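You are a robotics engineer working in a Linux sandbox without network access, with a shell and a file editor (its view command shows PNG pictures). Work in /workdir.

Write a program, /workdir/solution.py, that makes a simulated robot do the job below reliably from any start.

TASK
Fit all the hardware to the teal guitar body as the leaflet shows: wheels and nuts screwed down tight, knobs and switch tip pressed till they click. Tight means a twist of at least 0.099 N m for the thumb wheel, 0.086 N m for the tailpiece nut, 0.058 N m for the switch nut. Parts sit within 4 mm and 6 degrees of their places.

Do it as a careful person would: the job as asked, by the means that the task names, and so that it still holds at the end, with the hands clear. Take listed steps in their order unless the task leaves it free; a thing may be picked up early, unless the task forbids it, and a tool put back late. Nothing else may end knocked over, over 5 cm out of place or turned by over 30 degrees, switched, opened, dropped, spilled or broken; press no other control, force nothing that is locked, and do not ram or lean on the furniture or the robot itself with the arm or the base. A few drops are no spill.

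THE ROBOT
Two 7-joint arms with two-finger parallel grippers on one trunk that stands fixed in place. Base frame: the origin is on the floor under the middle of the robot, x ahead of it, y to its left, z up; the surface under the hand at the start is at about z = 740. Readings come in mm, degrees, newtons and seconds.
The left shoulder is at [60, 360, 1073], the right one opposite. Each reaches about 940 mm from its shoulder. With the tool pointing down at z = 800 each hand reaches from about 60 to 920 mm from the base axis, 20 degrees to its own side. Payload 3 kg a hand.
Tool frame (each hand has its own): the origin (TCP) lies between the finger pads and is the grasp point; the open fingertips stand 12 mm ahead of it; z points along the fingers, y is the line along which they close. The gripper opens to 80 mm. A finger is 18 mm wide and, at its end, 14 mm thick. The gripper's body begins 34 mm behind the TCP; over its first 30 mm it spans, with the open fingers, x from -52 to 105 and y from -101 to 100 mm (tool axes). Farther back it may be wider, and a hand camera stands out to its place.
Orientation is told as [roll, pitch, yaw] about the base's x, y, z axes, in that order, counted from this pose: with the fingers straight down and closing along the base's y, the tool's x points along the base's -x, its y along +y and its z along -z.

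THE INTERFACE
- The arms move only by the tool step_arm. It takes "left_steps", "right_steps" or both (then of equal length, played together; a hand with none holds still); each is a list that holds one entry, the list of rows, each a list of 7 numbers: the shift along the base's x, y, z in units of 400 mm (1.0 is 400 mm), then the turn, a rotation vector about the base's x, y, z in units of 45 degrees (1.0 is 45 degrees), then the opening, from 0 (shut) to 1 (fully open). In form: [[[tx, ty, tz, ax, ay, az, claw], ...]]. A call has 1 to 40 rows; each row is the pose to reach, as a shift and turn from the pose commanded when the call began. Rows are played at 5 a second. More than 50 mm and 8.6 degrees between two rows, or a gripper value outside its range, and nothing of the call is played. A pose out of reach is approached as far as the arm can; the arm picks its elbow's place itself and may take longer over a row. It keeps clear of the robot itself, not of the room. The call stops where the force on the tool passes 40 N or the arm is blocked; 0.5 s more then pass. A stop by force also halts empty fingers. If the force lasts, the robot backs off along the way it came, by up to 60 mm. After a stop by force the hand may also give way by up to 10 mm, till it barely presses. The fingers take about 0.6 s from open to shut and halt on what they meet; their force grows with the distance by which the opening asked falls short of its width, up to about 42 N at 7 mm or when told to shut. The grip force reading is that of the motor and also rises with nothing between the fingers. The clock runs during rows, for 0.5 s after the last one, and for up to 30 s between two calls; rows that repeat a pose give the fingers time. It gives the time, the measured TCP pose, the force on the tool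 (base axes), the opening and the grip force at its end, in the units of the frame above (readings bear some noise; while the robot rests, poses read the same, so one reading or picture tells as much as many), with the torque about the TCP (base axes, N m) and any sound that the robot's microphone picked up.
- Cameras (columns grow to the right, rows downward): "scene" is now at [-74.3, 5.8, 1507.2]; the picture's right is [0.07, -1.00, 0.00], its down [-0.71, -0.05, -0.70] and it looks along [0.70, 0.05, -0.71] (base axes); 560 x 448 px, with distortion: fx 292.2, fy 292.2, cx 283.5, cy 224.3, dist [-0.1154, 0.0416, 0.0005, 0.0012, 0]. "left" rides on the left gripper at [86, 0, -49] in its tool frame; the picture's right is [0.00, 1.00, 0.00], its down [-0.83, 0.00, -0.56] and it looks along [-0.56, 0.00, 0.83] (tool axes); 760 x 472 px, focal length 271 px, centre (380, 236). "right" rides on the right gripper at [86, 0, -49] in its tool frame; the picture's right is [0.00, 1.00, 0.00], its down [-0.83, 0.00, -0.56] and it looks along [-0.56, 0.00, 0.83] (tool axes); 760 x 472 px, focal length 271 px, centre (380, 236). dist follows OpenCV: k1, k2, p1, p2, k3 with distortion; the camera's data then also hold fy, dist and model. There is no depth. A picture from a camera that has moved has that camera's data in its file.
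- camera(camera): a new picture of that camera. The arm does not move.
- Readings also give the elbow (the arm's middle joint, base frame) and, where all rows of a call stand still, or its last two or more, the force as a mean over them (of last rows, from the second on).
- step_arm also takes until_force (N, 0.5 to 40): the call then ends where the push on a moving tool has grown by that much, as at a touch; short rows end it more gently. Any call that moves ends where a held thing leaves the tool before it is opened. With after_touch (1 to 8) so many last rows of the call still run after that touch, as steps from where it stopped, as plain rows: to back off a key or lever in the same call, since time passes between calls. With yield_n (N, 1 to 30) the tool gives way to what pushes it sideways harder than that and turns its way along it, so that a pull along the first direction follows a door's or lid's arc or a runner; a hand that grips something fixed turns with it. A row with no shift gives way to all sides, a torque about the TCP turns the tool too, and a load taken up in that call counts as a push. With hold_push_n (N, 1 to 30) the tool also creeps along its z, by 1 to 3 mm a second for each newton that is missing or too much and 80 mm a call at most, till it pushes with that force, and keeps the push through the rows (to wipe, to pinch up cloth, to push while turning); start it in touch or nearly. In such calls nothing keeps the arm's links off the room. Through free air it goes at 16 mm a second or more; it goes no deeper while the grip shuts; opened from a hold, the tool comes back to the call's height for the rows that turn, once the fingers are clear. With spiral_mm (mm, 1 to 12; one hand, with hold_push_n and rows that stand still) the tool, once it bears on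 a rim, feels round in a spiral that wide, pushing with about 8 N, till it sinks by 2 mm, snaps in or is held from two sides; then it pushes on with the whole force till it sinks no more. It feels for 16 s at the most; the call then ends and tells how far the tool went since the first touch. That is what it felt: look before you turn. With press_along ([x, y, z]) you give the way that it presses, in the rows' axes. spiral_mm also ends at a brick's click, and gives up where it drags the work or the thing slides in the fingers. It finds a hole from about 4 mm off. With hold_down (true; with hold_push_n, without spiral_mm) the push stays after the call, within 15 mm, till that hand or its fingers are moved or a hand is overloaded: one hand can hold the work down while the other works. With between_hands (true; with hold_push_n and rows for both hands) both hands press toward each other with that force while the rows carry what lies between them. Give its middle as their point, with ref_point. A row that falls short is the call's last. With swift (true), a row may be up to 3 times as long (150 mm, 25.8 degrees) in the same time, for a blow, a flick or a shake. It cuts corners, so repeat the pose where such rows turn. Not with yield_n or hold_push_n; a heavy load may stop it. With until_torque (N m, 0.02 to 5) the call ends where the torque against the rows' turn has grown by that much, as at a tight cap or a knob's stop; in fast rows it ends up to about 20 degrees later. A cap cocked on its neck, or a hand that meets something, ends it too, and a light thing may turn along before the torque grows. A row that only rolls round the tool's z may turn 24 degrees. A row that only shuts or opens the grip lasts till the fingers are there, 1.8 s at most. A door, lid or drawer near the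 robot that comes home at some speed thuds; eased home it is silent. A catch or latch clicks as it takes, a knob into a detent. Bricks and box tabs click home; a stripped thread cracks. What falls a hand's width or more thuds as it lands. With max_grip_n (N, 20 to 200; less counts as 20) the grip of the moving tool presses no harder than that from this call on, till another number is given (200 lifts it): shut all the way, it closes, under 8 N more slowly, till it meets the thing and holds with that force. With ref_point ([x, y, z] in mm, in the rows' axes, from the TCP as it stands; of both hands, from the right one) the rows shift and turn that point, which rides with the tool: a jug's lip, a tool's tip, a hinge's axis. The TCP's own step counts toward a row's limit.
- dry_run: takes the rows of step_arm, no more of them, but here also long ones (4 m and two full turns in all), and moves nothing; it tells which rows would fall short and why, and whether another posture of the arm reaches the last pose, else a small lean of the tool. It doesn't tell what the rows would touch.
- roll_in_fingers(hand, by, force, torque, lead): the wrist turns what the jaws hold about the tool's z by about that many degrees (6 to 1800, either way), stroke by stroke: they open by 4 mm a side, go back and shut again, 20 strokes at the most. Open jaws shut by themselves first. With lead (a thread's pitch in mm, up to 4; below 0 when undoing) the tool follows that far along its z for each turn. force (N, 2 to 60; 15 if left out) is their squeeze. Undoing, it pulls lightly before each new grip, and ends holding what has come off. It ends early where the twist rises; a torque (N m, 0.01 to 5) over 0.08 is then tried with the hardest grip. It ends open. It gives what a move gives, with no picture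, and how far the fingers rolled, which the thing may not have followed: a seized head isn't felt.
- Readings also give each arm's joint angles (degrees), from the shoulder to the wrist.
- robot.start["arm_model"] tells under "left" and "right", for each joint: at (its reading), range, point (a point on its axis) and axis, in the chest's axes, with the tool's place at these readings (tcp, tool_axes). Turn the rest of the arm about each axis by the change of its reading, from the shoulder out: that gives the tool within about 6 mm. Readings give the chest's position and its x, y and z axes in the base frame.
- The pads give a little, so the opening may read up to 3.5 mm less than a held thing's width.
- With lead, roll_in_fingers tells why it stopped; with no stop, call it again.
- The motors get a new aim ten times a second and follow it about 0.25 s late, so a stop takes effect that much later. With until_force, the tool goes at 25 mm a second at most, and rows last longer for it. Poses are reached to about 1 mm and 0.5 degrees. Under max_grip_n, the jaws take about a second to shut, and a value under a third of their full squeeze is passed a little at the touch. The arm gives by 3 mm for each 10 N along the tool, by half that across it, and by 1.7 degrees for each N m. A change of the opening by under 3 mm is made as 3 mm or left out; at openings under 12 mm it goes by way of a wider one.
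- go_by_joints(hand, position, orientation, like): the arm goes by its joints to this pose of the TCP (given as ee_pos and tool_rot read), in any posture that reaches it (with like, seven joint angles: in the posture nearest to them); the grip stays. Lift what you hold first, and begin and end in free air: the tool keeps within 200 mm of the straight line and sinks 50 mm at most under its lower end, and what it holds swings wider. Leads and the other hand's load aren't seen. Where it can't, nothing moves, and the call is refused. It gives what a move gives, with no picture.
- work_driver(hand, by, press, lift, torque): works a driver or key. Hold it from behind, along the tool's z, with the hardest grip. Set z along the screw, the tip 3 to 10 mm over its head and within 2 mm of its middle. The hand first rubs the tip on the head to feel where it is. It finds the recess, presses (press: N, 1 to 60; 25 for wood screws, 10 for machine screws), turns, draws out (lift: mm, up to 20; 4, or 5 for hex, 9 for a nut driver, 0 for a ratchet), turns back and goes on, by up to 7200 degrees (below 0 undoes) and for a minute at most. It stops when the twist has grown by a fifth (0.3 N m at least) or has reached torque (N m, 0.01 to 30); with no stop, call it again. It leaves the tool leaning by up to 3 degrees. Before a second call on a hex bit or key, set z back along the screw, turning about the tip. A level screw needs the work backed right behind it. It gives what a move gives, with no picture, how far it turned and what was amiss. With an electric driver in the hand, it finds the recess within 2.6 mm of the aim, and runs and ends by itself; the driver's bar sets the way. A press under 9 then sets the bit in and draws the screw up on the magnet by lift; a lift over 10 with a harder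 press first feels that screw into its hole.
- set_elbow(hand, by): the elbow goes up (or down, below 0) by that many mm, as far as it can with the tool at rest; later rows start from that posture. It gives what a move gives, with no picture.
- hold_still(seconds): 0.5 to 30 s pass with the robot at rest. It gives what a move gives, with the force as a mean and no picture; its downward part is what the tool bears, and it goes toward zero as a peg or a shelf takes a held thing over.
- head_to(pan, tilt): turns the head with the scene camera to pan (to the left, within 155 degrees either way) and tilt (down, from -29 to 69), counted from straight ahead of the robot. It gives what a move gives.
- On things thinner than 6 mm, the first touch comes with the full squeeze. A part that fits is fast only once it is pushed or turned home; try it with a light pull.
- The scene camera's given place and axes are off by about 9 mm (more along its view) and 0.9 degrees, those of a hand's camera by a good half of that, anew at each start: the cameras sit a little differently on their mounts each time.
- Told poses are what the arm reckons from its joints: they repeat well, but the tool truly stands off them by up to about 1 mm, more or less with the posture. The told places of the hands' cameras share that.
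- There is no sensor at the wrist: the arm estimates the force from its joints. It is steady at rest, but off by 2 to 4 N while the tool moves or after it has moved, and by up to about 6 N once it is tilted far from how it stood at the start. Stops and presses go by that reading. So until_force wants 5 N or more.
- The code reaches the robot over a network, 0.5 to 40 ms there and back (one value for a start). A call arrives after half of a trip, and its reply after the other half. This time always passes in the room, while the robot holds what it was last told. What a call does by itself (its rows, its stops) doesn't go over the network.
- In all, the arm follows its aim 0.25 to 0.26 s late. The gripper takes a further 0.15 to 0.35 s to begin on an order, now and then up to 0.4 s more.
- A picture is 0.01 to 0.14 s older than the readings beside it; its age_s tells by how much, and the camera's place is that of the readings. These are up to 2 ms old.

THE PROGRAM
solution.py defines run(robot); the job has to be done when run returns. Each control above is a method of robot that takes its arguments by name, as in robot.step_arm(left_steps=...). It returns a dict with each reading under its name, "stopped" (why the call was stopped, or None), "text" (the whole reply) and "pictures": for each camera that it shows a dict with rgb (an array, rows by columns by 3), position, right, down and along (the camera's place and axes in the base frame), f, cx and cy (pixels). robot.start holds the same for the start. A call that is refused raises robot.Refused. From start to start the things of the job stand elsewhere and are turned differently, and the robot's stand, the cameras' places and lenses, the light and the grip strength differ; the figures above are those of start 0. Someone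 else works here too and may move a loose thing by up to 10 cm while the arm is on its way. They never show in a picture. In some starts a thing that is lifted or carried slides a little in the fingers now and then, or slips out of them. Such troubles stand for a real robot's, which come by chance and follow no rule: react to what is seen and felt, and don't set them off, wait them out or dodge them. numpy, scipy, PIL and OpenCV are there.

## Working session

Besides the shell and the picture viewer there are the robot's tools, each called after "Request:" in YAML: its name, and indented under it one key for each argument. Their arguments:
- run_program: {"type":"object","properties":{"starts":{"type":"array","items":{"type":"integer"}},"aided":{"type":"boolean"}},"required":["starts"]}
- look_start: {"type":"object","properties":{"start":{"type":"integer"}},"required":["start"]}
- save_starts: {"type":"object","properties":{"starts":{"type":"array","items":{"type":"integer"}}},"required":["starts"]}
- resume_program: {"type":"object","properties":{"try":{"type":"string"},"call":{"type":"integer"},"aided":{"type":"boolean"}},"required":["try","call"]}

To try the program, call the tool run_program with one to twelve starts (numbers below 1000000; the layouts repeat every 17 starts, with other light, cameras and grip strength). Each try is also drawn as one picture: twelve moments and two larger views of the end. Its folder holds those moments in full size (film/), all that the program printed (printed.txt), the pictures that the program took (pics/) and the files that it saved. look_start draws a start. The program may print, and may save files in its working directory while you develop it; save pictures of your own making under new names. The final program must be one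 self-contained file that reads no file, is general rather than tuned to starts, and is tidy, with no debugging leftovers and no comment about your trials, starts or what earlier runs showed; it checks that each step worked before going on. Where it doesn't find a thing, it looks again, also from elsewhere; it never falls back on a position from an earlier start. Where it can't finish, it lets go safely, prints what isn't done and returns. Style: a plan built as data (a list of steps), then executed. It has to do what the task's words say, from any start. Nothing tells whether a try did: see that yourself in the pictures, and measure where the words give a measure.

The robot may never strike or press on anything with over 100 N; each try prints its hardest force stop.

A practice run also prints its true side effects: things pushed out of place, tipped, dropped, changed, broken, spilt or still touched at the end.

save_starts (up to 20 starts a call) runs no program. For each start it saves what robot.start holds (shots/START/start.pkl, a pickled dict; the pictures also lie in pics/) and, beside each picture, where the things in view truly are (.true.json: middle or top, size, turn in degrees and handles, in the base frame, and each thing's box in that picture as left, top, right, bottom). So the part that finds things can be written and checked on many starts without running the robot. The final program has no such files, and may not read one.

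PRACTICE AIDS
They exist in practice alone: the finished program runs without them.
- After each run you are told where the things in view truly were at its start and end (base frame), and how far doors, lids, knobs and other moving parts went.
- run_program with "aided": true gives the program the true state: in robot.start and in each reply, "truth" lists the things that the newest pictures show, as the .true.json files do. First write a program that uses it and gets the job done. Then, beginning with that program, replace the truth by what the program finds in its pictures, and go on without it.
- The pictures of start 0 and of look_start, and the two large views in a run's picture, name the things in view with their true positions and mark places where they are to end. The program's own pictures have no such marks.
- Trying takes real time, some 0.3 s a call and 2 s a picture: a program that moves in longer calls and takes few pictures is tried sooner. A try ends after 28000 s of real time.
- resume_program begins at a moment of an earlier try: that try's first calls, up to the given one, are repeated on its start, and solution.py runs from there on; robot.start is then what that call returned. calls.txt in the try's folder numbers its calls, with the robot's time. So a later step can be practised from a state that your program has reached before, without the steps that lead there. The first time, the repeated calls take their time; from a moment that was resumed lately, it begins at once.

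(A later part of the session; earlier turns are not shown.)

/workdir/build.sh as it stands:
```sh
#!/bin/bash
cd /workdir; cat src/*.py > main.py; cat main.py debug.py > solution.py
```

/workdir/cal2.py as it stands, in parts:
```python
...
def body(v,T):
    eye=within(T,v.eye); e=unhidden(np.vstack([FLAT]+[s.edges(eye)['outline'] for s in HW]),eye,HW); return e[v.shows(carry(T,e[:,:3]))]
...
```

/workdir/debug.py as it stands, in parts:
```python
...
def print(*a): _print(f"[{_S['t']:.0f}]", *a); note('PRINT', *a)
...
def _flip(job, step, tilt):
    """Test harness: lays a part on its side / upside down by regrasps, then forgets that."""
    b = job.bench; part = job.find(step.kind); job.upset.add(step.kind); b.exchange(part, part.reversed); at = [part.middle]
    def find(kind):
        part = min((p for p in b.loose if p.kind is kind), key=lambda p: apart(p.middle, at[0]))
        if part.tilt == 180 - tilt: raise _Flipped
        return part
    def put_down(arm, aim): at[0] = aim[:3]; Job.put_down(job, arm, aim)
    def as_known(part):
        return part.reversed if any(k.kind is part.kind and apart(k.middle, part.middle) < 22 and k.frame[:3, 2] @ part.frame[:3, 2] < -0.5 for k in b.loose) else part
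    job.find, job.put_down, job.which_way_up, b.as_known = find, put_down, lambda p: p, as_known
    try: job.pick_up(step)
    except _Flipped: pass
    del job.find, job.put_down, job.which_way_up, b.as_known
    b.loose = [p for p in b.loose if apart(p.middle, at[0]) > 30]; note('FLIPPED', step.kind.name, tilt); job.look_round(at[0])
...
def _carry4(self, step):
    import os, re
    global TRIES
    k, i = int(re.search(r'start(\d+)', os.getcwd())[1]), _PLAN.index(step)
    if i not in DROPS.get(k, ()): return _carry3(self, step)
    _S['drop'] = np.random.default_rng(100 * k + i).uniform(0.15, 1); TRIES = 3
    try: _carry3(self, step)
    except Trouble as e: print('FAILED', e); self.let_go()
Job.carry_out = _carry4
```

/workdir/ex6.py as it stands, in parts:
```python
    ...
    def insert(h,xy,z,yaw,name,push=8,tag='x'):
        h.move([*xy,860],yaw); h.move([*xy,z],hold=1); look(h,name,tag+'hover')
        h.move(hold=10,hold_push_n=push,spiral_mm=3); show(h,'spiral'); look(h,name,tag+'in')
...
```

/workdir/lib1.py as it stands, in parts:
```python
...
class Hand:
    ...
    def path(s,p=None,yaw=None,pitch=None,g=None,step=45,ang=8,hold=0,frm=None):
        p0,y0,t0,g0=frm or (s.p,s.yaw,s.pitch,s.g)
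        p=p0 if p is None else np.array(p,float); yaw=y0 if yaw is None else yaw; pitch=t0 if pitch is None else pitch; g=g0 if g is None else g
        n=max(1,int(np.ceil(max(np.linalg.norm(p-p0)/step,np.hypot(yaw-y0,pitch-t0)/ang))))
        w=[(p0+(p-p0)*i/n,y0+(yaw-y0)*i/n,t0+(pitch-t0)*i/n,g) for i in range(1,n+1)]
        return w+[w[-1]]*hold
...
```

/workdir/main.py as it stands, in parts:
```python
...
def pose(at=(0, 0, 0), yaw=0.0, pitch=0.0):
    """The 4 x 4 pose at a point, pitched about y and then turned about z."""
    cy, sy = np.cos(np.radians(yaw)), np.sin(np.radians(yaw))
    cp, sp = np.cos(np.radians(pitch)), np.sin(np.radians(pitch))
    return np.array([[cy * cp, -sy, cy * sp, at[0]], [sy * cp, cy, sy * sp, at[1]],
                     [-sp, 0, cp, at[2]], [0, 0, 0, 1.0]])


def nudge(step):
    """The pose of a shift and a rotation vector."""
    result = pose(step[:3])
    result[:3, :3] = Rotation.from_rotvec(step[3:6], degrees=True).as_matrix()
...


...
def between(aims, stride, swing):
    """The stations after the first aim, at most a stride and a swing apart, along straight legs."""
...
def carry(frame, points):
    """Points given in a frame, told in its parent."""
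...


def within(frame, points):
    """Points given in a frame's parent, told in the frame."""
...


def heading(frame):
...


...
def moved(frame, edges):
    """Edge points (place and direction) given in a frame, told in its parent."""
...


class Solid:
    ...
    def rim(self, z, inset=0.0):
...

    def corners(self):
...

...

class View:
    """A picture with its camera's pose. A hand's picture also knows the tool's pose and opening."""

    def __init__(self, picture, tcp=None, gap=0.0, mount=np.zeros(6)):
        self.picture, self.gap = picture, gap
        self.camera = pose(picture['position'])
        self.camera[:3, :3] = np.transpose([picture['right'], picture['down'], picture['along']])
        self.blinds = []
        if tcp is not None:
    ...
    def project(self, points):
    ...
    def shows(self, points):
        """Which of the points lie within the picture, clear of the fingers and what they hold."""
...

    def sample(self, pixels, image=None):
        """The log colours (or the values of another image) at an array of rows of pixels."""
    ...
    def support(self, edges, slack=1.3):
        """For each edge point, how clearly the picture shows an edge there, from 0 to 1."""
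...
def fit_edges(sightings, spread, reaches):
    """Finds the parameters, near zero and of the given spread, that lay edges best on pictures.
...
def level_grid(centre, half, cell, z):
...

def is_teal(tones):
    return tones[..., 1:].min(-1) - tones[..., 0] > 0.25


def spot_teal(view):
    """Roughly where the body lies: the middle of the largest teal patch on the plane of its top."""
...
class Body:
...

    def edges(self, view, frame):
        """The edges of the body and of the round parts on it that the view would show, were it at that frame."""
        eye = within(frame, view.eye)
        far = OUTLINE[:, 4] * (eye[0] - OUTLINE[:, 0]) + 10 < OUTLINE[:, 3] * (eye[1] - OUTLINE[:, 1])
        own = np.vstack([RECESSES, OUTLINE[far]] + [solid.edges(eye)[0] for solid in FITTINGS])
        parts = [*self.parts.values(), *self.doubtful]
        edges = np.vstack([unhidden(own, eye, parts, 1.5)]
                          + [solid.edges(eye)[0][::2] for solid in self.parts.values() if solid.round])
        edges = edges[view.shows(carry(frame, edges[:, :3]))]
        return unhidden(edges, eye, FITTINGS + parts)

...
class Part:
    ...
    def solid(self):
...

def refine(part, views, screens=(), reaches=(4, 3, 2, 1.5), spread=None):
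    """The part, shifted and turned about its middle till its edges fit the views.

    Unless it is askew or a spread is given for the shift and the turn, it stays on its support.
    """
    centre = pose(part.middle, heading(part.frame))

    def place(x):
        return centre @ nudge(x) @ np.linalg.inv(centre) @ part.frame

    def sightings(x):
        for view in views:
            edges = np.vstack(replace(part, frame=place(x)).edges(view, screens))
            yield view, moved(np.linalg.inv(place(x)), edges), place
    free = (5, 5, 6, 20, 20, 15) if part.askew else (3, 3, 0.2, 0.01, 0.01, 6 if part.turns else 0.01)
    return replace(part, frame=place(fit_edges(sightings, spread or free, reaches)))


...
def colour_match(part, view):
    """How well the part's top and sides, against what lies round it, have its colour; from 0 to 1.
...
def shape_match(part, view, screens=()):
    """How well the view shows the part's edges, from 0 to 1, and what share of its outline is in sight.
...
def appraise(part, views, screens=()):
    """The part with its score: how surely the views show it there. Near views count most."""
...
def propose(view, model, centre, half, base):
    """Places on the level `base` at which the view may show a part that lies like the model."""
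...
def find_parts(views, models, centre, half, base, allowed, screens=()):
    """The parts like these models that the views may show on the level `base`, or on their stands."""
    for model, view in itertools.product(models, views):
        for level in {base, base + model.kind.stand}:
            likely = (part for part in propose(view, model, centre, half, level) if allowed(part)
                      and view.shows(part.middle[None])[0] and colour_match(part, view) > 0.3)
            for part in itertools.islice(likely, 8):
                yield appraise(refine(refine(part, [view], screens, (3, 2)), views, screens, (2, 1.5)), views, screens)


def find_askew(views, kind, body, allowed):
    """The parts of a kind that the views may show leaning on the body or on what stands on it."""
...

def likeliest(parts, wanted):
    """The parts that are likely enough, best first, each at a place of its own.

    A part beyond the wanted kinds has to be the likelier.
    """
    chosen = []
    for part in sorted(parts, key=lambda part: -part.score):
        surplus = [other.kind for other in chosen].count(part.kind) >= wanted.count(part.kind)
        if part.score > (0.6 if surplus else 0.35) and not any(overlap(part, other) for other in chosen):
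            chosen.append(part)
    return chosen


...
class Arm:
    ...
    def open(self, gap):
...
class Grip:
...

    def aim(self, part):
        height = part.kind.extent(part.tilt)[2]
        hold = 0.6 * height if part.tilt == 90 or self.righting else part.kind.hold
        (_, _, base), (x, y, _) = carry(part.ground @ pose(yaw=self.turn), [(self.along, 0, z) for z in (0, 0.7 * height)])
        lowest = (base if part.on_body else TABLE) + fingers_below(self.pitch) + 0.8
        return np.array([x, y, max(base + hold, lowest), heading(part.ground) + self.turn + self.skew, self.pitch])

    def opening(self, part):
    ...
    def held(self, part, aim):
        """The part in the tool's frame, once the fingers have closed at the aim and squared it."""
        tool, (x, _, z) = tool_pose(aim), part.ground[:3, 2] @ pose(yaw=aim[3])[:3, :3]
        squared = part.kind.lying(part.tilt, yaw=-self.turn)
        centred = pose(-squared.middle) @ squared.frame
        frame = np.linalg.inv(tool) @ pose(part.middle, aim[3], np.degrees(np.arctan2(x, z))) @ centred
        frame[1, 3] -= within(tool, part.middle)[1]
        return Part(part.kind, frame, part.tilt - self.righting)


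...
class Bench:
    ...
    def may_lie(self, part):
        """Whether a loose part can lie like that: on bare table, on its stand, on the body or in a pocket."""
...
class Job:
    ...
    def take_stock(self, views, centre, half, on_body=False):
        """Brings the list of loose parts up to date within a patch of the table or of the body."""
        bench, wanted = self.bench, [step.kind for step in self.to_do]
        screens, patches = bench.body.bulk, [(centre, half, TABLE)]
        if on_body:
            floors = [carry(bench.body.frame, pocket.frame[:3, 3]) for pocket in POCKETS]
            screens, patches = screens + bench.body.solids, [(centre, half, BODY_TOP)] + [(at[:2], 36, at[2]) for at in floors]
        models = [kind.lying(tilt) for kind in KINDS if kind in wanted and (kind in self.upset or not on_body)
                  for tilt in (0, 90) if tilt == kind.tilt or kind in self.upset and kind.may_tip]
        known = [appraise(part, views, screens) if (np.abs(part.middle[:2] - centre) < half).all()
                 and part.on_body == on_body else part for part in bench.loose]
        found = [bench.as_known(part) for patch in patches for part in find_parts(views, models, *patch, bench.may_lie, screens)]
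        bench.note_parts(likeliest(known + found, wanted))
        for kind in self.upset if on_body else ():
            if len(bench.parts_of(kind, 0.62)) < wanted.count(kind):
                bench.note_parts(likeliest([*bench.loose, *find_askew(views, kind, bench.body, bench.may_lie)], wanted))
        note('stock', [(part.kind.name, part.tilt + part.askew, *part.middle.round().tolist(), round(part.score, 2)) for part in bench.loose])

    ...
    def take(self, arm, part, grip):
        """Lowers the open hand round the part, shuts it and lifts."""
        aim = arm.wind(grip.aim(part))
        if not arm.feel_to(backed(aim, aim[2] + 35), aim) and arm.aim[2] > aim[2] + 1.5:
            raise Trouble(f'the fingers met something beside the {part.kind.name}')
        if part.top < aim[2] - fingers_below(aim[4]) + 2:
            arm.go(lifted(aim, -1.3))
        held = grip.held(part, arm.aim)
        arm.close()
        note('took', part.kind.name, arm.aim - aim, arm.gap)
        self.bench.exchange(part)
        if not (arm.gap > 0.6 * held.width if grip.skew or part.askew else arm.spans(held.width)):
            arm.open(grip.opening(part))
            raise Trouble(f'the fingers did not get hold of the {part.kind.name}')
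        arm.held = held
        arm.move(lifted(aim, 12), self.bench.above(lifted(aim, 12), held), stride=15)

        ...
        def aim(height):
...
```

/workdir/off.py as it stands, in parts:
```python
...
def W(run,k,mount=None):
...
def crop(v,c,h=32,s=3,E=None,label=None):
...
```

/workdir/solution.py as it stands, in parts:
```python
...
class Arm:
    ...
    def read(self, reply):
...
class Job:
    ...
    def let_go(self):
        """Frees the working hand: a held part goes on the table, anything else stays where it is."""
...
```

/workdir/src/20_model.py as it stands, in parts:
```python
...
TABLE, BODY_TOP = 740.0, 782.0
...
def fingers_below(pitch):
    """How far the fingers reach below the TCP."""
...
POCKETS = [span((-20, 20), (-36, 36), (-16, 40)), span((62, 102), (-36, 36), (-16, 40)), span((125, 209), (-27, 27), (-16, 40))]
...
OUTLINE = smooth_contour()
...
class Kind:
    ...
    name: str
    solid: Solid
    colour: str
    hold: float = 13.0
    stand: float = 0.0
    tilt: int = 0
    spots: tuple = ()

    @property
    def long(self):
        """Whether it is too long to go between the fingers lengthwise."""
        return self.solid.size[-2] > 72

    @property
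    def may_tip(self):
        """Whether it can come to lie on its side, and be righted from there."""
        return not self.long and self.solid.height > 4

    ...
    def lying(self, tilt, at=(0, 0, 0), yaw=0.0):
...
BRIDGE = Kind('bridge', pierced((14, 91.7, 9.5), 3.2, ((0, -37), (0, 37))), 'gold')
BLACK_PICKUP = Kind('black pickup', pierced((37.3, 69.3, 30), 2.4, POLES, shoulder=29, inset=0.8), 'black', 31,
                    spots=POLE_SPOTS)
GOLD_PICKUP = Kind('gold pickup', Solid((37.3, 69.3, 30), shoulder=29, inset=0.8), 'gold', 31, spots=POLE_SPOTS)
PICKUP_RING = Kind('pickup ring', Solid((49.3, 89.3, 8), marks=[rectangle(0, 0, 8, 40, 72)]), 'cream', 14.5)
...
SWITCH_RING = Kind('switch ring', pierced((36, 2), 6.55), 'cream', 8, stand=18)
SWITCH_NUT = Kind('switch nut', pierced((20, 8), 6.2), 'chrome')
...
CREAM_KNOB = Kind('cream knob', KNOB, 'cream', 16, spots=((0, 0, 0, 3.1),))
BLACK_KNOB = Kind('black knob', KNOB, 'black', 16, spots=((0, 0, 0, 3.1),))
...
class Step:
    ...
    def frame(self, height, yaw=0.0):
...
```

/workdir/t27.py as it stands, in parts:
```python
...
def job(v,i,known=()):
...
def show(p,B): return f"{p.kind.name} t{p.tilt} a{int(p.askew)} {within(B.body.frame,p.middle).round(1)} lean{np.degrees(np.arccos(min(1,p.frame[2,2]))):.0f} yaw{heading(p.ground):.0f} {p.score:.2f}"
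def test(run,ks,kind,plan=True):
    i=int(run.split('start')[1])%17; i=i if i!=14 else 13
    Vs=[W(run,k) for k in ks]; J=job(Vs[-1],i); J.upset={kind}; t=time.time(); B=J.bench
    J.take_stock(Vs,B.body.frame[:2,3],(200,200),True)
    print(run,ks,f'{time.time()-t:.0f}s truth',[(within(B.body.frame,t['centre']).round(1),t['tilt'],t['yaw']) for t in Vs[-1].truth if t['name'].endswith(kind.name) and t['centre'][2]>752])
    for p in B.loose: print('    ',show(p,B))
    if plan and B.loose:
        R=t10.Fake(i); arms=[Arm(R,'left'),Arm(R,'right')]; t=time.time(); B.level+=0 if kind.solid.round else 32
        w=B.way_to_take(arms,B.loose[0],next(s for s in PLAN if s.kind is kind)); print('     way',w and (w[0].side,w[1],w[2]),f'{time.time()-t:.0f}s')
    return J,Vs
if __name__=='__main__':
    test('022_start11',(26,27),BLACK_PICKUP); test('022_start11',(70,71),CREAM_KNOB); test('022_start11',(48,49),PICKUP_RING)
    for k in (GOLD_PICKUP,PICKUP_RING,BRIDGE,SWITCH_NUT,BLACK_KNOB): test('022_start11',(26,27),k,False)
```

```bash
cd /workdir; cat > t29.py <<'E'
from t27 import *
def stencil(view, body):
    """The view reduced to black and white: white where something unknown covers the body."""
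    bare=np.zeros(view.tones.shape[:2],np.float32)
    cv2.fillPoly(bare,[view.project(carry(body.frame,OUTLINE[:,:3])).astype(np.int32)],1)
    shapes=[carry(s.frame,s.corners()) for s in body.solids+view.blinds]+[carry(body.frame@p.frame,p.rim(16)[:,:3]) for p in POCKETS]
    for s in shapes:
        cv2.fillConvexPoly(bare,cv2.convexHull(view.project(s).astype(np.int32)),0)
    bare=cv2.erode(bare,np.ones((5,5)))
    strange=bare*~is_teal(cv2.GaussianBlur(view.tones,(0,0),0.8)); teal=is_teal(cv2.GaussianBlur(view.tones,(0,0),0.8))
    result=copy.copy(view)
    result.tones=np.dstack([np.where(teal,0,5).astype(np.float32)]*3); result.strange=strange
    return result
def refine2(part, views, reaches, spread):
    centre = pose(part.middle, heading(part.frame))
    def place(x): return centre @ nudge(x) @ np.linalg.inv(centre) @ part.frame
    def sightings(x):
        for view in views:
            edges = replace(part, frame=place(x)).edges(view)[0]
            yield view, moved(np.linalg.inv(place(x)), edges), place
    return replace(part, frame=place(fit_edges(sightings, spread, reaches)))
def find_askew2(views, kind, body, allowed):
    t=time.time(); stencils=[stencil(v,body) for v in views]; screens=body.bulk+body.solids; fits=[]
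    grid=level_grid(body.frame[:2,3],220,2,BODY_TOP+8)
    strange=np.min([s.sample(s.project(grid),s.strange) for s in stencils],axis=0)
    dens=ndimage.gaussian_filter(strange,max(kind.solid.size)/6)
    peaks=np.argwhere((dens==ndimage.maximum_filter(dens,9))&(dens>0.05))
    for i,j in sorted(peaks,key=lambda p:-dens[tuple(p)])[:3]:
        print('   peak',within(body.frame,grid[i,j]),dens[i,j])
        for tilt,yaw in itertools.product((0,90) if kind.may_tip else (0,),range(0,180,30)):
            g=replace(kind.lying(tilt,grid[i,j]-(0,0,5),yaw),askew=True)
            if yaw and not g.turns: continue
            for reaches in ((30,24,18,14),(12,9,6,4)):
                g=refine2(g,stencils,reaches,(3,3,2,4,4,8))
            p=appraise(refine(g,views,screens,(5,4,3,2,1.5)),views,screens)
            p.sil=[s.support(p.edges(s)[0],1.5).mean() for s in stencils]; fits.append(p)
    fits.sort(key=lambda p:-p.score*min(p.sil))
    print(kind.name,f'{time.time()-t:.0f}s')
    for p in fits[:3]: print('     ',show(p,B),allowed(p),np.round(p.sil,2))
    return fits
if __name__=='__main__':
  Vs=[W('022_start11',k) for k in (26,27)]; J=job(Vs[-1],11); B=J.bench; body=B.body
  for k in (BLACK_PICKUP,PICKUP_RING,BRIDGE,BLACK_KNOB): find_askew2(Vs,k,body,B.may_lie)
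  Vs=[W('022_start11',k) for k in (48,49)]; J=job(Vs[-1],11); B=J.bench; body=B.body
  for k in (PICKUP_RING,GOLD_PICKUP,BRIDGE,SWITCH_RING,SWITCH_NUT,CREAM_KNOB): find_askew2(Vs,k,body,B.may_lie)
E
python3 t29.py
```

```text
   peak [-122.      4.02    8.09] 0.6367474
black pickup 3s
      black pickup t0 a1 [-108.6   -3.4   28.3] lean19 yaw90 0.64 True [0.4  0.34]
      black pickup t90 a1 [-109.8   -3.9   25.3] lean106 yaw89 0.49 False [0.27 0.33]
      black pickup t90 a1 [-110.4   -6.3   27.1] lean102 yaw83 0.37 False [0.37 0.28]
   peak [-122.      4.02    8.09] 0.46775135
pickup ring 1s
      pickup ring t0 a1 [-115.3    3.    18.5] lean25 yaw87 0.31 False [0.29 0.36]
      pickup ring t0 a1 [-138.    17.     6.4] lean7 yaw1 0.09 True [0.27 0.21]
      pickup ring t0 a1 [-115.1   -0.1   16.6] lean2 yaw87 0.07 True [0.2  0.17]
   peak [-122.      4.02    8.09] 0.45100695
bridge 1s
      bridge t0 a1 [-121.9    2.    13.3] lean8 yaw56 0.34 True [0.1  0.11]
      bridge t0 a1 [-130.7    8.8    6.9] lean15 yaw144 0.26 False [0.1  0.13]
      bridge t0 a1 [-136.3    7.6    6.7] lean17 yaw-4 0.08 True [0.12 0.07]
   peak [-118.      4.02    8.09] 0.99743015
black knob 1s
      black knob t90 a1 [-100.7   15.3   34. ] lean102 yaw78 0.32 False [0.19 0.31]
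      black knob t90 a1 [-100.9   14.8   34.9] lean104 yaw77 0.30 False [0.18 0.3 ]
      black knob t90 a1 [-100.4   14.8   32.9] lean108 yaw-56 0.24 False [0.2  0.19]
   peak [-139.38   13.92    8.56] 0.23771448
pickup ring 2s
      pickup ring t0 a1 [-137.7   16.6    5.3] lean4 yaw84 0.95 True [0.63 0.63]
      pickup ring t0 a1 [-137.5   14.7   10.6] lean6 yaw70 0.40 True [0.19 0.23]
      pickup ring t0 a1 [-143.6   15.5    7.2] lean17 yaw-5 0.00 True [0.29 0.37]
   peak [-142.82   33.73    8.56] 0.2830664
   peak [-138.22   -2.03    8.56] 0.27976096
gold pickup 5s
      gold pickup t0 a1 [-135.2    5.4   11.7] lean19 yaw83 0.41 False [0.65 0.51]
      gold pickup t0 a1 [-139.    31.4   12.5] lean27 yaw158 0.43 False [0.31 0.27]
      gold pickup t90 a1 [-148.3   44.8    0.7] lean59 yaw-6 0.39 False [0.26 0.24]
   peak [-139.38   13.92    8.56] 0.2322507
bridge 1s
      bridge t0 a1 [-135.3   14.8   12.7] lean7 yaw58 0.38 True [0.22 0.19]
      bridge t0 a1 [-148.7   17.6    7.2] lean22 yaw143 0.25 True [0.22 0.18]
      bridge t0 a1 [-144.4   13.3    4.1] lean11 yaw119 0.30 True [0.23 0.14]
   peak [-145.98   49.54    8.56] 0.51002675
   peak [-128.79  -21.4     8.56] 0.43671137
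switch ring 0s
      switch ring t0 a1 [-145.8   59.5    0.1] lean41 yaw17 0.54 False [0.42 0.26]
      switch ring t0 a1 [-131.7  -17.3    4.5] lean23 yaw9 0.21 True [0.14 0.3 ]
   peak [-146.27   53.53    8.56] 0.8060088
   peak [-122.66  -22.96    8.56] 0.6946154
   peak [-148.73  -22.85    8.56] 0.6692296
switch nut 3s
      switch nut t90 a1 [-154.2   55.8    0.1] lean115 yaw73 0.53 True [0.55 0.41]
      switch nut t90 a1 [-149.   -24.3   13.9] lean103 yaw172 0.49 True [0.46 0.4 ]
      switch nut t90 a1 [-119.1  -26.7   23.9] lean101 yaw173 0.61 False [0.38 0.31]
   peak [-146.27   53.53    8.56] 0.7048529
   peak [-124.65  -23.11    8.56] 0.598783
   peak [-148.73  -22.85    8.56] 0.57580024
cream knob 3s
      cream knob t90 a1 [-149.3   53.4    5.1] lean61 yaw0 0.50 False [0.42 0.3 ]
      cream knob t90 a1 [-120.7  -23.3   25.6] lean94 yaw174 0.50 False [0.25 0.29]
      cream knob t90 a1 [-148.5  -21.5   11.4] lean87 yaw166 0.25 True [0.43 0.33]
```

```bash
cd /workdir; cat > /tmp/e.py <<'E'
import sys; sys.path.insert(0,'/workdir'); from ed import *
between('45','def find_askew','def likeliest','''def find_askew(views, kind, body):
    """The parts of a kind that may lean on the body or on what stands on it, where all views show something strange.

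    Each is first laid on the views' stencils, where only its outline shows.
    """
    grid, screens = level_grid(body.frame[:2, 3], 220, 2, BODY_TOP + 6), body.bulk + body.solids
    strange = np.min([view.sample(view.project(grid), body.covered(view)) for view in views], axis=0)
    density = ndimage.gaussian_filter(strange, max(kind.solid.size) / 6)
    peaks = np.argwhere((density == ndimage.maximum_filter(density, 9)) & (density > 0.08))
    stencils = [view.stencil() for view in views]
    for peak in sorted(map(tuple, peaks), key=lambda peak: -density[peak])[:3]:
        for tilt, yaw in itertools.product((0, 90) if kind.may_tip else (0,), range(0, 180, 30)):
            part = replace(kind.lying(tilt, grid[peak], yaw), askew=True)
            for reaches in ((30, 24, 18, 14), (12, 9, 6, 4)):
                part = refine(part, stencils, (), reaches, (3, 3, 2, 4, 4, 8), layers=1)
            part = appraise(refine(part, views, screens, (8, 6, 5, 4, 3, 2, 1.5)), views, screens)
            yield replace(part, score=0.9 * part.score)


''')
sub('45','''def refine(part, views, screens=(), reaches=(4, 3, 2, 1.5), spread=None):''','''def refine(part, views, screens=(), reaches=(4, 3, 2, 1.5), spread=None, layers=3):''')
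sub('45','''    Unless it is askew or a spread is given for the shift and the turn, it stays on its support.
''','''    Unless it is askew or a spread is given for the shift and the turn, it stays on its support.
    Of its outline, its creases and its marks, so many layers are used.
''')
sub('45','edges(view, screens))\n            yield','edges(view, screens)[:layers])\n            yield')
sub('40','''def is_teal(tones):
    return tones[..., 1:].min(-1) - tones[..., 0] > 0.25


''','')
sub('30','''class View:''','''def is_teal(tones):
    return tones[..., 1:].min(-1) - tones[..., 0] > 0.25


class View:''')
sub('30','''    @property
    def eye(self):''','''    def stencil(self):
        """The same view in black and white, black where it shows teal."""
        result = copy.copy(self)
        result.tones = np.dstack([~is_teal(cv2.GaussianBlur(self.tones, (0, 0), 0.8)) * np.float32(3)] * 3)
        return result

    @property
    def eye(self):''')
sub('40','''    def edges(self, view, frame):''','''    def covered(self, view):
        """An image that is 1 where the view ought to show its bare top and doesn't, and 0 elsewhere."""
        bare = np.zeros(view.tones.shape[:2], np.float32)
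        cv2.fillPoly(bare, [view.project(carry(self.frame, OUTLINE[:, :3])).astype(np.int32)], 1)
        shapes = [carry(solid.frame, solid.corners()) for solid in self.solids + view.blinds]
        shapes += [carry(self.frame @ pocket.frame, pocket.rim(-pocket.frame[2, 3])[:, :3]) for pocket in POCKETS]
        for shape in shapes:
            cv2.fillConvexPoly(bare, cv2.convexHull(view.project(shape).astype(np.int32)), 0)
        return cv2.erode(bare, np.ones((5, 5))) * (view.stencil().tones[..., 0] > 0)

    def edges(self, view, frame):''')
sub('70','''[*bench.loose, *find_askew(views, kind, bench.body, bench.may_lie)], wanted))''','''[*bench.loose, *filter(bench.may_lie, find_askew(views, kind, bench.body))], wanted))''')
E
python3 /tmp/e.py; ./build.sh; python3 t27.py
```

```text
022_start11 (26, 27) 8s truth [(array([-109.5,   -3.5,   27.1]), 23, 89.0)]
     black pickup t0 a1 [-108.6   -3.5   27.6] lean20 yaw90 0.65
     way ('left', Grip(turn=270, pitch=0, skew=0, along=0, room=12, righting=0), array([672.71, 362.43, 771.91, -90.  , -20.42])) 0s
022_start11 (70, 71) 13s truth [(array([140.3,  12.8,  -2.7]), 90, 86.0)]
     cream knob t90 a0 [70.7 22.9 -3.7] lean90 yaw-93 0.44
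     cream knob t90 a0 [142.4  16.   -3.8] lean90 yaw-179 0.41
     way None 7s
022_start11 (48, 49) 4s truth [(array([-138.7,   16.3,    6.6]), 4, 84.0)]
     pickup ring t0 a0 [-138.    16.8    4.1] lean0 yaw84 0.82
     pickup ring t0 a0 [144.5  -2.    4.9] lean0 yaw177 0.43
     way ('left', Grip(turn=270, pitch=0, skew=0, along=0, room=7, righting=0), None) 0s
022_start11 (26, 27) 5s truth [(array([-251.5,  -61.4,  -26.9]), 0, -75.0)]
     gold pickup t0 a1 [-109.    -3.6   26. ] lean23 yaw91 0.75
022_start11 (26, 27) 3s truth []
     pickup ring t0 a0 [146.   -2.2   4.3] lean0 yaw178 0.39
     pickup ring t0 a0 [-116.     5.8    4.1] lean0 yaw90 0.39
022_start11 (26, 27) 2s truth []
     bridge t0 a0 [-58.8 138.3   4.9] lean0 yaw175 0.42
022_start11 (26, 27) 6s truth []
     switch nut t0 a0 [ 80.6   1.7 -12. ] lean0 yaw0 0.54
022_start11 (26, 27) 8s truth []
     black knob t90 a0 [ 70.6 -22.5  -3.7] lean90 yaw-91 0.46
     black knob t90 a0 [-101.1   28.7   12.4] lean90 yaw89 0.44
```

```bash
cd /workdir; cat > t28.py <<'E'
from t27 import *
Vs=[W('022_start11',k) for k in (70,71)]; J=job(Vs[-1],11); B=J.bench; body=B.body; screens=body.bulk+body.solids
T=[t for t in Vs[-1].truth if t['name']=='cream knob' and t['centre'][2]>760][0]; print(T)
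c=np.array(T['centre'],float)
at=carry(body.frame,POCKETS[2].frame[:3,3])
for v in Vs:
    for p in itertools.islice(propose(v,CREAM_KNOB.lying(90),at[:2],36,at[2]),30):
        if np.linalg.norm(p.middle-c)<10:
            q=appraise(refine(refine(p, [v], screens, (3, 2)), Vs, screens, (2, 1.5)), Vs, screens)
            print(show(p,B),B.may_lie(p),colour_match(p,v),'->',show(q,B))
    print()
for yaw in (0,90,180,270):
    p=CREAM_KNOB.lying(90,(*c[:2],at[2]),T['yaw']+yaw); q=appraise(refine(p,Vs,screens),Vs,screens); print(show(q,B),[shape_match(q,v,screens) for v in Vs])
    if yaw==0 or q.score>best.score: best=q
cv2.imwrite('v/a.png',np.vstack([np.hstack([crop(v,c,45,5,E and np.vstack(best.edges(v,screens))) for v in Vs]) for E in (None,1)])[...,::-1])
E
python3 t28.py
```

```text
{'name': 'cream knob', 'centre': [683.0, -58.0, 779.0], 'size': [25.0, 25.0, 16.0], 'yaw': 86.0, 'tilt': 90, 'foot_top_z': [761.0, 796.0]}
cream knob t90 a0 [148.1  15.2  -3.8] lean90 yaw-0 1.00 True 0.89210504 -> cream knob t90 a0 [148.3  15.6  -3.7] lean90 yaw2 0.24
cream knob t90 a0 [148.1  15.2  -3.8] lean90 yaw-180 1.00 True 1 -> cream knob t90 a0 [146.9  15.4  -3.8] lean90 yaw-176 0.36
cream knob t90 a0 [136.9  14.3  -3.8] lean90 yaw90 1.00 True 0.0 -> cream knob t90 a0 [136.4  14.1  -3.7] lean90 yaw90 0.25
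cream knob t90 a0 [136.9  14.3  -3.8] lean90 yaw-90 1.00 True 1 -> cream knob t90 a0 [137.5  13.6  -3.7] lean90 yaw-95 0.37

cream knob t90 a0 [143.   16.   -3.8] lean90 yaw-0 1.00 True 1 -> cream knob t90 a0 [143.5  16.2  -3.9] lean90 yaw1 0.34
cream knob t90 a0 [143.   16.   -3.8] lean90 yaw-180 1.00 True 1 -> cream knob t90 a0 [142.4  16.   -3.8] lean90 yaw-179 0.41

cream knob t90 a0 [140.3  12.6  -3.8] lean90 yaw87 0.37 [(np.float64(0.38016229701948123), 0.7142857142857143), (np.float64(0.36700122546594277), 1.0)]
cream knob t90 a0 [141.3  12.2  -3.6] lean90 yaw176 0.89 [(np.float64(0.8597066153384825), 0.6666666666666666), (np.float64(0.8938470198832462), 1.0)]
cream knob t90 a0 [140.2  13.4  -3.8] lean90 yaw-90 0.45 [(np.float64(0.35905822984212454), 0.6666666666666666), (np.float64(0.45714651278279606), 1.0)]
cream knob t90 a0 [141.1  12.5  -3.7] lean90 yaw-3 0.58 [(np.float64(0.595167047328606), 0.6666666666666666), (np.float64(0.5784151624363085), 1.0)]
```

View /workdir/v/a.png

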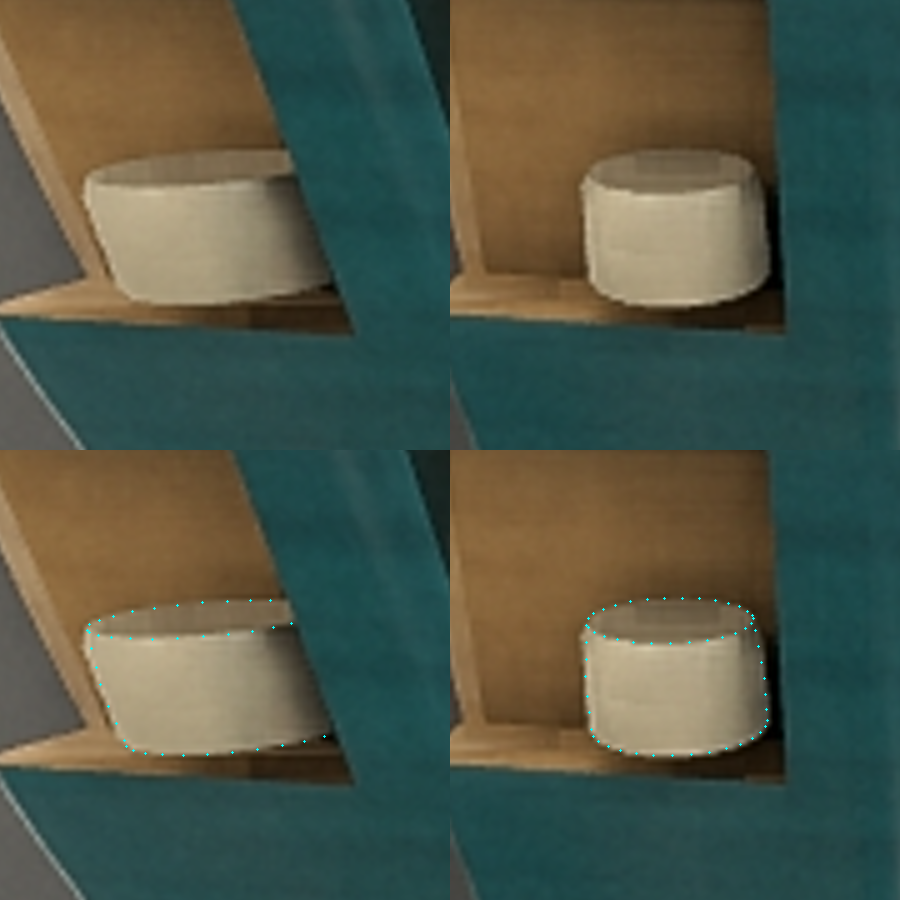

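```bash
cd /workdir; cat > /tmp/e.py <<'E'
import sys; sys.path.insert(0,'/workdir'); from ed import *
sub('45','''                yield appraise(refine(refine(part, [view], screens, (3, 2)), views, screens, (2, 1.5)), views, screens)''',
'''                part = refine(part, [view], screens, (7, 5, 3, 2) if part.tilt != part.kind.tilt else (3, 2))
                yield appraise(refine(part, views, screens, (2, 1.5)), views, screens)''')
sub('60','''        lowest = (base if part.on_body else TABLE) + fingers_below(self.pitch) + 0.8
''','''        by_its_ends = part.tilt == 90 and self.turn % 180 and part.top > BODY_TOP + 5
        lowest = max(base if part.on_body else TABLE, BODY_TOP if by_its_ends else 0) + fingers_below(self.pitch) + 0.8
''')
sub('60','''        """The part in the tool's frame, once''','''        """The part in the tool's frame, once''')
sub('60','''    def aim(self, part):
''','''    def aim(self, part):
        """Where the hand takes the part. One that sticks out of a pocket can be taken by its ends, from outside it."""
''')
E
python3 /tmp/e.py; sed -i 's/def find(kind):/def find(kind, searches=None):/; s/part = job.find(step.kind);/part = job.find(step.kind, iter(()));/' debug.py; ./build.sh; python3 t27.py | head -12; cat par.sh; cat t22.py; cat t10.py
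```

```text
022_start11 (26, 27) 8s truth [(array([-109.5,   -3.5,   27.1]), 23, 89.0)]
     black pickup t0 a1 [-108.6   -3.5   27.6] lean20 yaw90 0.65
     way ('left', Grip(turn=270, pitch=0, skew=0, along=0, room=12, righting=0), array([672.71, 362.43, 771.91, -90.  , -20.42])) 0s
022_start11 (70, 71) 13s truth [(array([140.3,  12.8,  -2.7]), 90, 86.0)]
     cream knob t90 a0 [141.4  12.7  -3.6] lean90 yaw180 0.68
     cream knob t90 a0 [ 70.9 -23.2  -3.8] lean90 yaw86 0.48
     way ('left', Grip(turn=90, pitch=0, skew=0, along=0, room=7, righting=0), array([ 532.71, -121.09,  769.51,    0.  ,    0.  ])) 0s
022_start11 (48, 49) 4s truth [(array([-138.7,   16.3,    6.6]), 4, 84.0)]
     pickup ring t0 a0 [-138.    16.8    4.1] lean0 yaw84 0.82
     pickup ring t0 a0 [144.5  -2.    4.9] lean0 yaw177 0.43
     way ('left', Grip(turn=270, pitch=0, skew=0, along=0, room=7, righting=0), None) 0s
022_start11 (26, 27) 6s truth [(array([-251.5,  -61.4,  -26.9]), 0, -75.0)]
export OMP_NUM_THREADS=1 OPENBLAS_NUM_THREADS=1; (python $1 0 1 2 3 4 5 6 7 > /tmp/a.txt 2>&1 & python $1 8 9 10 11 12 13 15 16 > /tmp/b.txt 2>&1; wait); cat /tmp/a.txt /tmp/b.txt
from off import *
import sys
# false positives / true scores on surveys
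for i in map(int,sys.argv[1:]):
    t0=time.time(); B=Bench(); B.body=Body(M[i,'R'][1]); fr,L,_=pickle.load(open(f'v/room{i}.pkl','rb')); P=true_parts(i); y=B.body.frame[1,3]; B.furnish(fr,[find_table_side(survey(i,n),fr,y,s) for s,n in ((-1,('AR','BR')),(1,('AL','BL')))],L,420)
    models=[k.lying(k.tilt) for k in KINDS]; F=[]
    for s,names in ((1,('AL','BL')),(-1,('AR','BR'))): F+=find_parts(survey(i,names),models,(fr+295,y+s*290),(295,290),TABLE,B.may_lie,B.body.bulk)
    F=likeliest(F,[st.kind for st in PLAN]); msg=[]
    for p in P:
        m=[f for f in F if apart(f.middle,p.middle)<5]
        if not m: msg.append(f'MISS {p.kind.name} {p.middle[:2]}')
        elif m[0].kind is not p.kind: msg.append(f'WRONG {p.kind.name}->{m[0].kind.name} {m[0].score:.2f}')
        elif m[0].score<0.65: msg.append(f'low {p.kind.name} {m[0].score:.2f}')
        F=[f for f in F if not any(f is a for a in m)]
    print(i,round(time.time()-t0),*msg,'|',*[f'{f.kind.name}{f.middle[:2].round().astype(int)}{f.score:.2f}' for f in F if f.score>0.45 and not (f.kind in (SWITCH_NUT,SWITCH_TIP) and f.score>0.65)],flush=True)
# offline planning test on the 16 layouts
from off import *
import main,sys
main.note=lambda *a:None
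class Fake:
    Refused=ValueError
    def __init__(s,i): s.start=vlib.start(i)
    def dry_run(s,**k): return {'text':''}
ROOM=pickle.load(open('room.pkl','rb')) if os.path.exists('room.pkl') else {}
def bench_of(i):
    B=Bench(); B.body=Body(M[i,'R'][1]); Vs=survey(i)
    f=f'v/room{i}.pkl'
    if not os.path.exists(f):
        fr=find_table_front(Vs[:2],B.body); L,sh=find_leaflet(Vs[:2]+survey(i,('C0R','C0L')),fr+600,B.body); print('leaf',sh)
        B.furnish(fr,L,420)
        P=likeliest(list(find_parts(survey(i,('AR','BR')),[SWITCH_NUT,SWITCH_TIP],(fr+295,B.body.frame[1,3]-290),(295,290),TABLE,B.may_lie,B.body.bulk)))
        pickle.dump((fr,L,[(p.kind.name,p.frame,p.score) for p in P]),open(f,'wb'))
    fr,L,P=pickle.load(open(f,'rb')); y=B.body.frame[1,3]; B.furnish(fr,[find_table_side(survey(i,n),fr,y,s) for s,n in ((-1,('AR','BR')),(1,('AL','BL')))],L,420)
    T=[p for p in true_parts(i) if p.kind not in (SWITCH_NUT,SWITCH_TIP)]
    for p in T:
        if p.kind is SWITCH_RING: p.frame[2,3]+=18
    for k in (SWITCH_NUT,SWITCH_TIP):
        c=[Part(k,f,k.tilt) for n,f,s in P if n==k.name and not any(overlap(Part(k,f,k.tilt),t) for t in T)]
        T+=c[:1]
    B.note_parts(T); return B
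if __name__=='__main__':
  for i in map(int,sys.argv[1:]):
    t0=time.time(); B=bench_of(i); R=Fake(i); arms=[Arm(R,'left'),Arm(R,'right')]; out=[]
    for st in PLAN:
        c=[p for p in B.loose if p.kind is st.kind]
        if not c: out.append('none:'+st.kind.name); continue
        p=c[0]; A=sorted(arms,key=lambda a:apart(a.shoulder,p.middle)); t1=time.time()
        w=B.way_to_take(A,p,st)
        if w is None: out.append(f'FAIL {st.kind.name} {p.middle[:2]}')
        else:
            a,g,pd=w
            if pd is not None or (g.pitch and not st.kind.tilt) or a is not A[0] or g.room<7: out.append(f'{st.kind.name}{p.middle[:2].round()} {a.side[0]} t{g.turn} p{g.pitch} s{g.skew} a{g.along} r{g.room} {None if pd is None else pd.round()} {time.time()-t1:.0f}s')
            a.aim=a.rest.copy(); a.held=None
            try:
                top=B.above(a.wind(g.aim(p))); B.route(a,top,g.opening(p)); a.held=g.held(p,g.aim(p)); a.aim=B.above(lifted(a.wind(g.aim(p)),12),a.held)
                if pd is None: y=B.seat_yaw(a,st,a.held,0); B.route(a,B.seat_aim(a,st,a.held,y,42),20)
                else: B.route(a,B.above(lifted(pd,12),a.held),20)
            except Trouble as e: out.append(f'ROUTE {st.kind.name}')
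        if st.finish=='screw':
            n=[len(B.upright_aims(a,st,st.seat+14.6,st.kind.solid.size[0]+8)) for a in arms]
            if max(n)<25: out.append(f'turn {st.kind.name} {n}')
        B.loose.remove(p); B.body.parts[st]=st.kind.solid.placed(st.frame(st.seat))
    print(i,round(time.time()-t0),' | '.join(out),flush=True)
```

```bash
cd /workdir; cat > /tmp/e.py <<'E'
import sys; sys.path.insert(0,'/workdir'); from ed import *
sub('70','''            arm.open(grip.opening(part))
''','''            self.bench.misses.append(part)
            arm.open(grip.opening(part))
''')
E
python3 /tmp/e.py; ./build.sh; ./par.sh t22.py; ./par.sh t10.py | cut -c1-420
```

```text
0 24 |
1 24 |
2 24 |
3 22 |
4 26 low tailpiece nut 0.62 low black knob 0.59 | switch nut[ 652 -318]0.64 switch tip[ 500 -468]0.46
5 25 |
6 25 low tailpiece nut 0.65 low tailpiece nut 0.64 |
7 24 low black knob 0.64 |
8 29 low tailpiece 0.64 low black knob 0.64 |
9 26 low cream knob 0.64 low black knob 0.61 |
10 28 |
11 24 |
12 25 |
13 29 |
15 27 |
16 25 |
0 13 black pickup[929. 378.] l t0 p-28 s0 a-6 r7 [777. 272. 771.  -0. -28.] 0s | switch nut[ 934. -290.] r t225 p50 s0 a6 r7 [ 701. -181.  756.  -75.   50.] 3s | switch tip[ 594. -228.] r t0 p0 s0 a0 r7 [ 531. -204.  753.  -30.    0.] 0s
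1 14 tailpiece[926. 437.] l t270 p50 s-50 a-30 r7 [784. 308. 756.  90.  50.] 1s | thumb wheel[ 655. -215.] r t135 p10 s0 a0 r7 None 1s | tailpiece nut[ 694. -296.] r t210 p20 s0 a0 r7 None 2s | switch tip[ 641. -169.] r t180 p0 s0 a0 r7 [ 700. -149.  753.  120.    0.] 0s | cream knob[ 901. -244.] r t120 p-28 s0 a0 r7 [ 672. -177.  756.  120.  -28.] 1s
2 14 bridge[739. 208.] l t90 p-20 s-50 a30 r7 [601. 267. 756.  30. -20.] 4s | black pickup[352. 410.] l t270 p10 s0 a0 r7 None 0s | switch tip[ 299. -328.] r t270 p20 s0 a0 r7 [ 500. -247.  756.  180.   20.] 1s
3 11 thumb wheel[ 352. -336.] r t75 p10 s0 a0 r7 None 0s | bridge[687. 244.] l t90 p10 s20 a0 r7 [604. 255. 755.  60.  10.] 0s | black pickup[343. 373.] l t270 p10 s0 a0 r7 None 0s | switch tip[ 635. -250.] r t90 p0 s0 a0 r7 [ 604. -277.  753.    0.   -0.] 0s | cream knob[ 362. -401.] r t15 p10 s0 a0 r7 None 0s
4 10 tailpiece[782. 163.] l t270 p0 s0 a-15 r7 [634. 298. 753. -90.  -0.] 0s | bridge[773. 388.] l t270 p-28 s0 a0 r7 [634. 283. 756. -90. -28.] 0s
5 10 thumb wheel[ 279. -168.] r t225 p10 s0 a0 r7 None 0s | gold pickup[326. 305.] l t0 p10 s0 a0 r7 None 0s | switch ring[ 359. -366.] r t105 p10 s0 a0 r7 None 0s | switch tip[ 568. -302.] r t90 p0 s0 a0 r7 [ 528. -298.  753.   30.   -0.] 0s | cream knob[ 295. -384.] r t135 p20 s0 a0 r7 None 0s
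6 10 tailpiece[753. 271.] l t90 p-20 s0 a0 r7 None 0s | tailpiece nut[ 338. -311.] r t255 p10 s0 a0 r7 None 0s | black pickup[322. 393.] l t90 p10 s0 a0 r7 None 0s | switch tip[ 575. -332.] r t90 p0 s0 a0 r7 [ 528. -299.  753.   30.   -0.] 0s | cream knob[ 286. -203.] r t300 p10 s0 a0 r7 None 0s | black knob[ 345. -368.] r t60 p10 s0 a0 r7 None 0s
7 9 switch tip[ 635. -250.] r t180 p0 s0 a0 r7 [ 628. -249.  753.   90.    0.] 0s
8 11 thumb wheel[ 344. -278.] r t90 p10 s0 a0 r7 None 0s | black pickup[319. 340.] l t180 p20 s0 a0 r7 None 0s | gold pickup[748. 284.] l t270 p-20 s0 a0 r7 None 0s | pickup ring[710. 172.] l t90 p0 s0 a-15 r7 [572. 225. 755.  30.  -0.] 0s
9 10 
10 15 bridge[799. 171.] l t270 p10 s50 a-30 r7 [487. 443. 755. -90.  10.] 3s | tailpiece nut[ 814. -365.] r t90 p-10 s0 a0 r7 None 1s
11 12 thumb wheel[ 637. -364.] r t315 p10 s0 a0 r7 None 1s | tailpiece nut[ 594. -238.] r t165 p20 s0 a0 r7 None 3s
12 10 tailpiece[841. 322.] l t270 p-10 s0 a0 r7 None 0s | bridge[828. 236.] l t90 p-20 s-20 a0 r7 [683. 256. 756.   0. -20.] 1s | switch tip[ 684. -413.] r t270 p0 s0 a0 r7 [ 627. -248.  753.  150.   -0.] 0s
13 9 tailpiece nut[ 332. -433.] r t90 p10 s0 a0 r7 None 0s | pickup ring[316. 197.] l t90 p10 s0 a0 r7 None 0s | switch ring[ 352. -345.] r t75 p10 s0 a0 r7 None 0s | switch tip[ 399. -436.] r t270 p0 s0 a0 r7 [ 528. -326.  753.  150.   -0.] 0s | cream knob[ 293. -368.] r t255 p20 s0 a0 r7 None 0s
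15 11 tailpiece[861. 315.] l t90 p20 s0 a0 r7 None 0s | bridge[821. 108.] l t90 p-10 s20 a0 r7 [595. 290. 755.  30. -10.] 0s | switch tip[ 501. -394.] r t0 p0 s0 a0 r7 [ 651. -354.  753.  -60.   -0.] 1s
16 13 thumb wheel[ 360. -373.] r t255 p10 s0 a0 r7 None 0s | bridge[770. 138.] l t270 p50 s50 a0 r7 [382. 262. 756. -90.  50.] 4s | tailpiece nut[ 308. -297.] r t135 p10 s0 a0 r7 None 0s | cream knob[ 317. -228.] r t225 p10 s0 a0 r7 None 0s | black knob[ 723. -418.] r t345 p10 s0 a0 r7 None 0s
```

```bash
cd /workdir; python3 - <<'E'
s=open('debug.py').read()
s=s.replace("""    except Trouble as e: print('FAILED', e); self.let_go()
""","""    except Trouble as e: print('FAILED', e); self.let_go()
    TRIES = 6
""").replace("uniform(0.15, 1); TRIES = 3","uniform(0.3, 1); TRIES = 4")
open('debug.py','w').write(s)
E
./build.sh; echo "DROPS={17:[6,13],18:[8,11],19:[3,9],20:[7,10],22:[0,6],23:[3,15],24:[9,12],25:[7,5],28:[6,8]}" >> solution.py; python3 -c "import solution"; rm -rf src_026; cp -r src src_026
```

```text
(no output)
```

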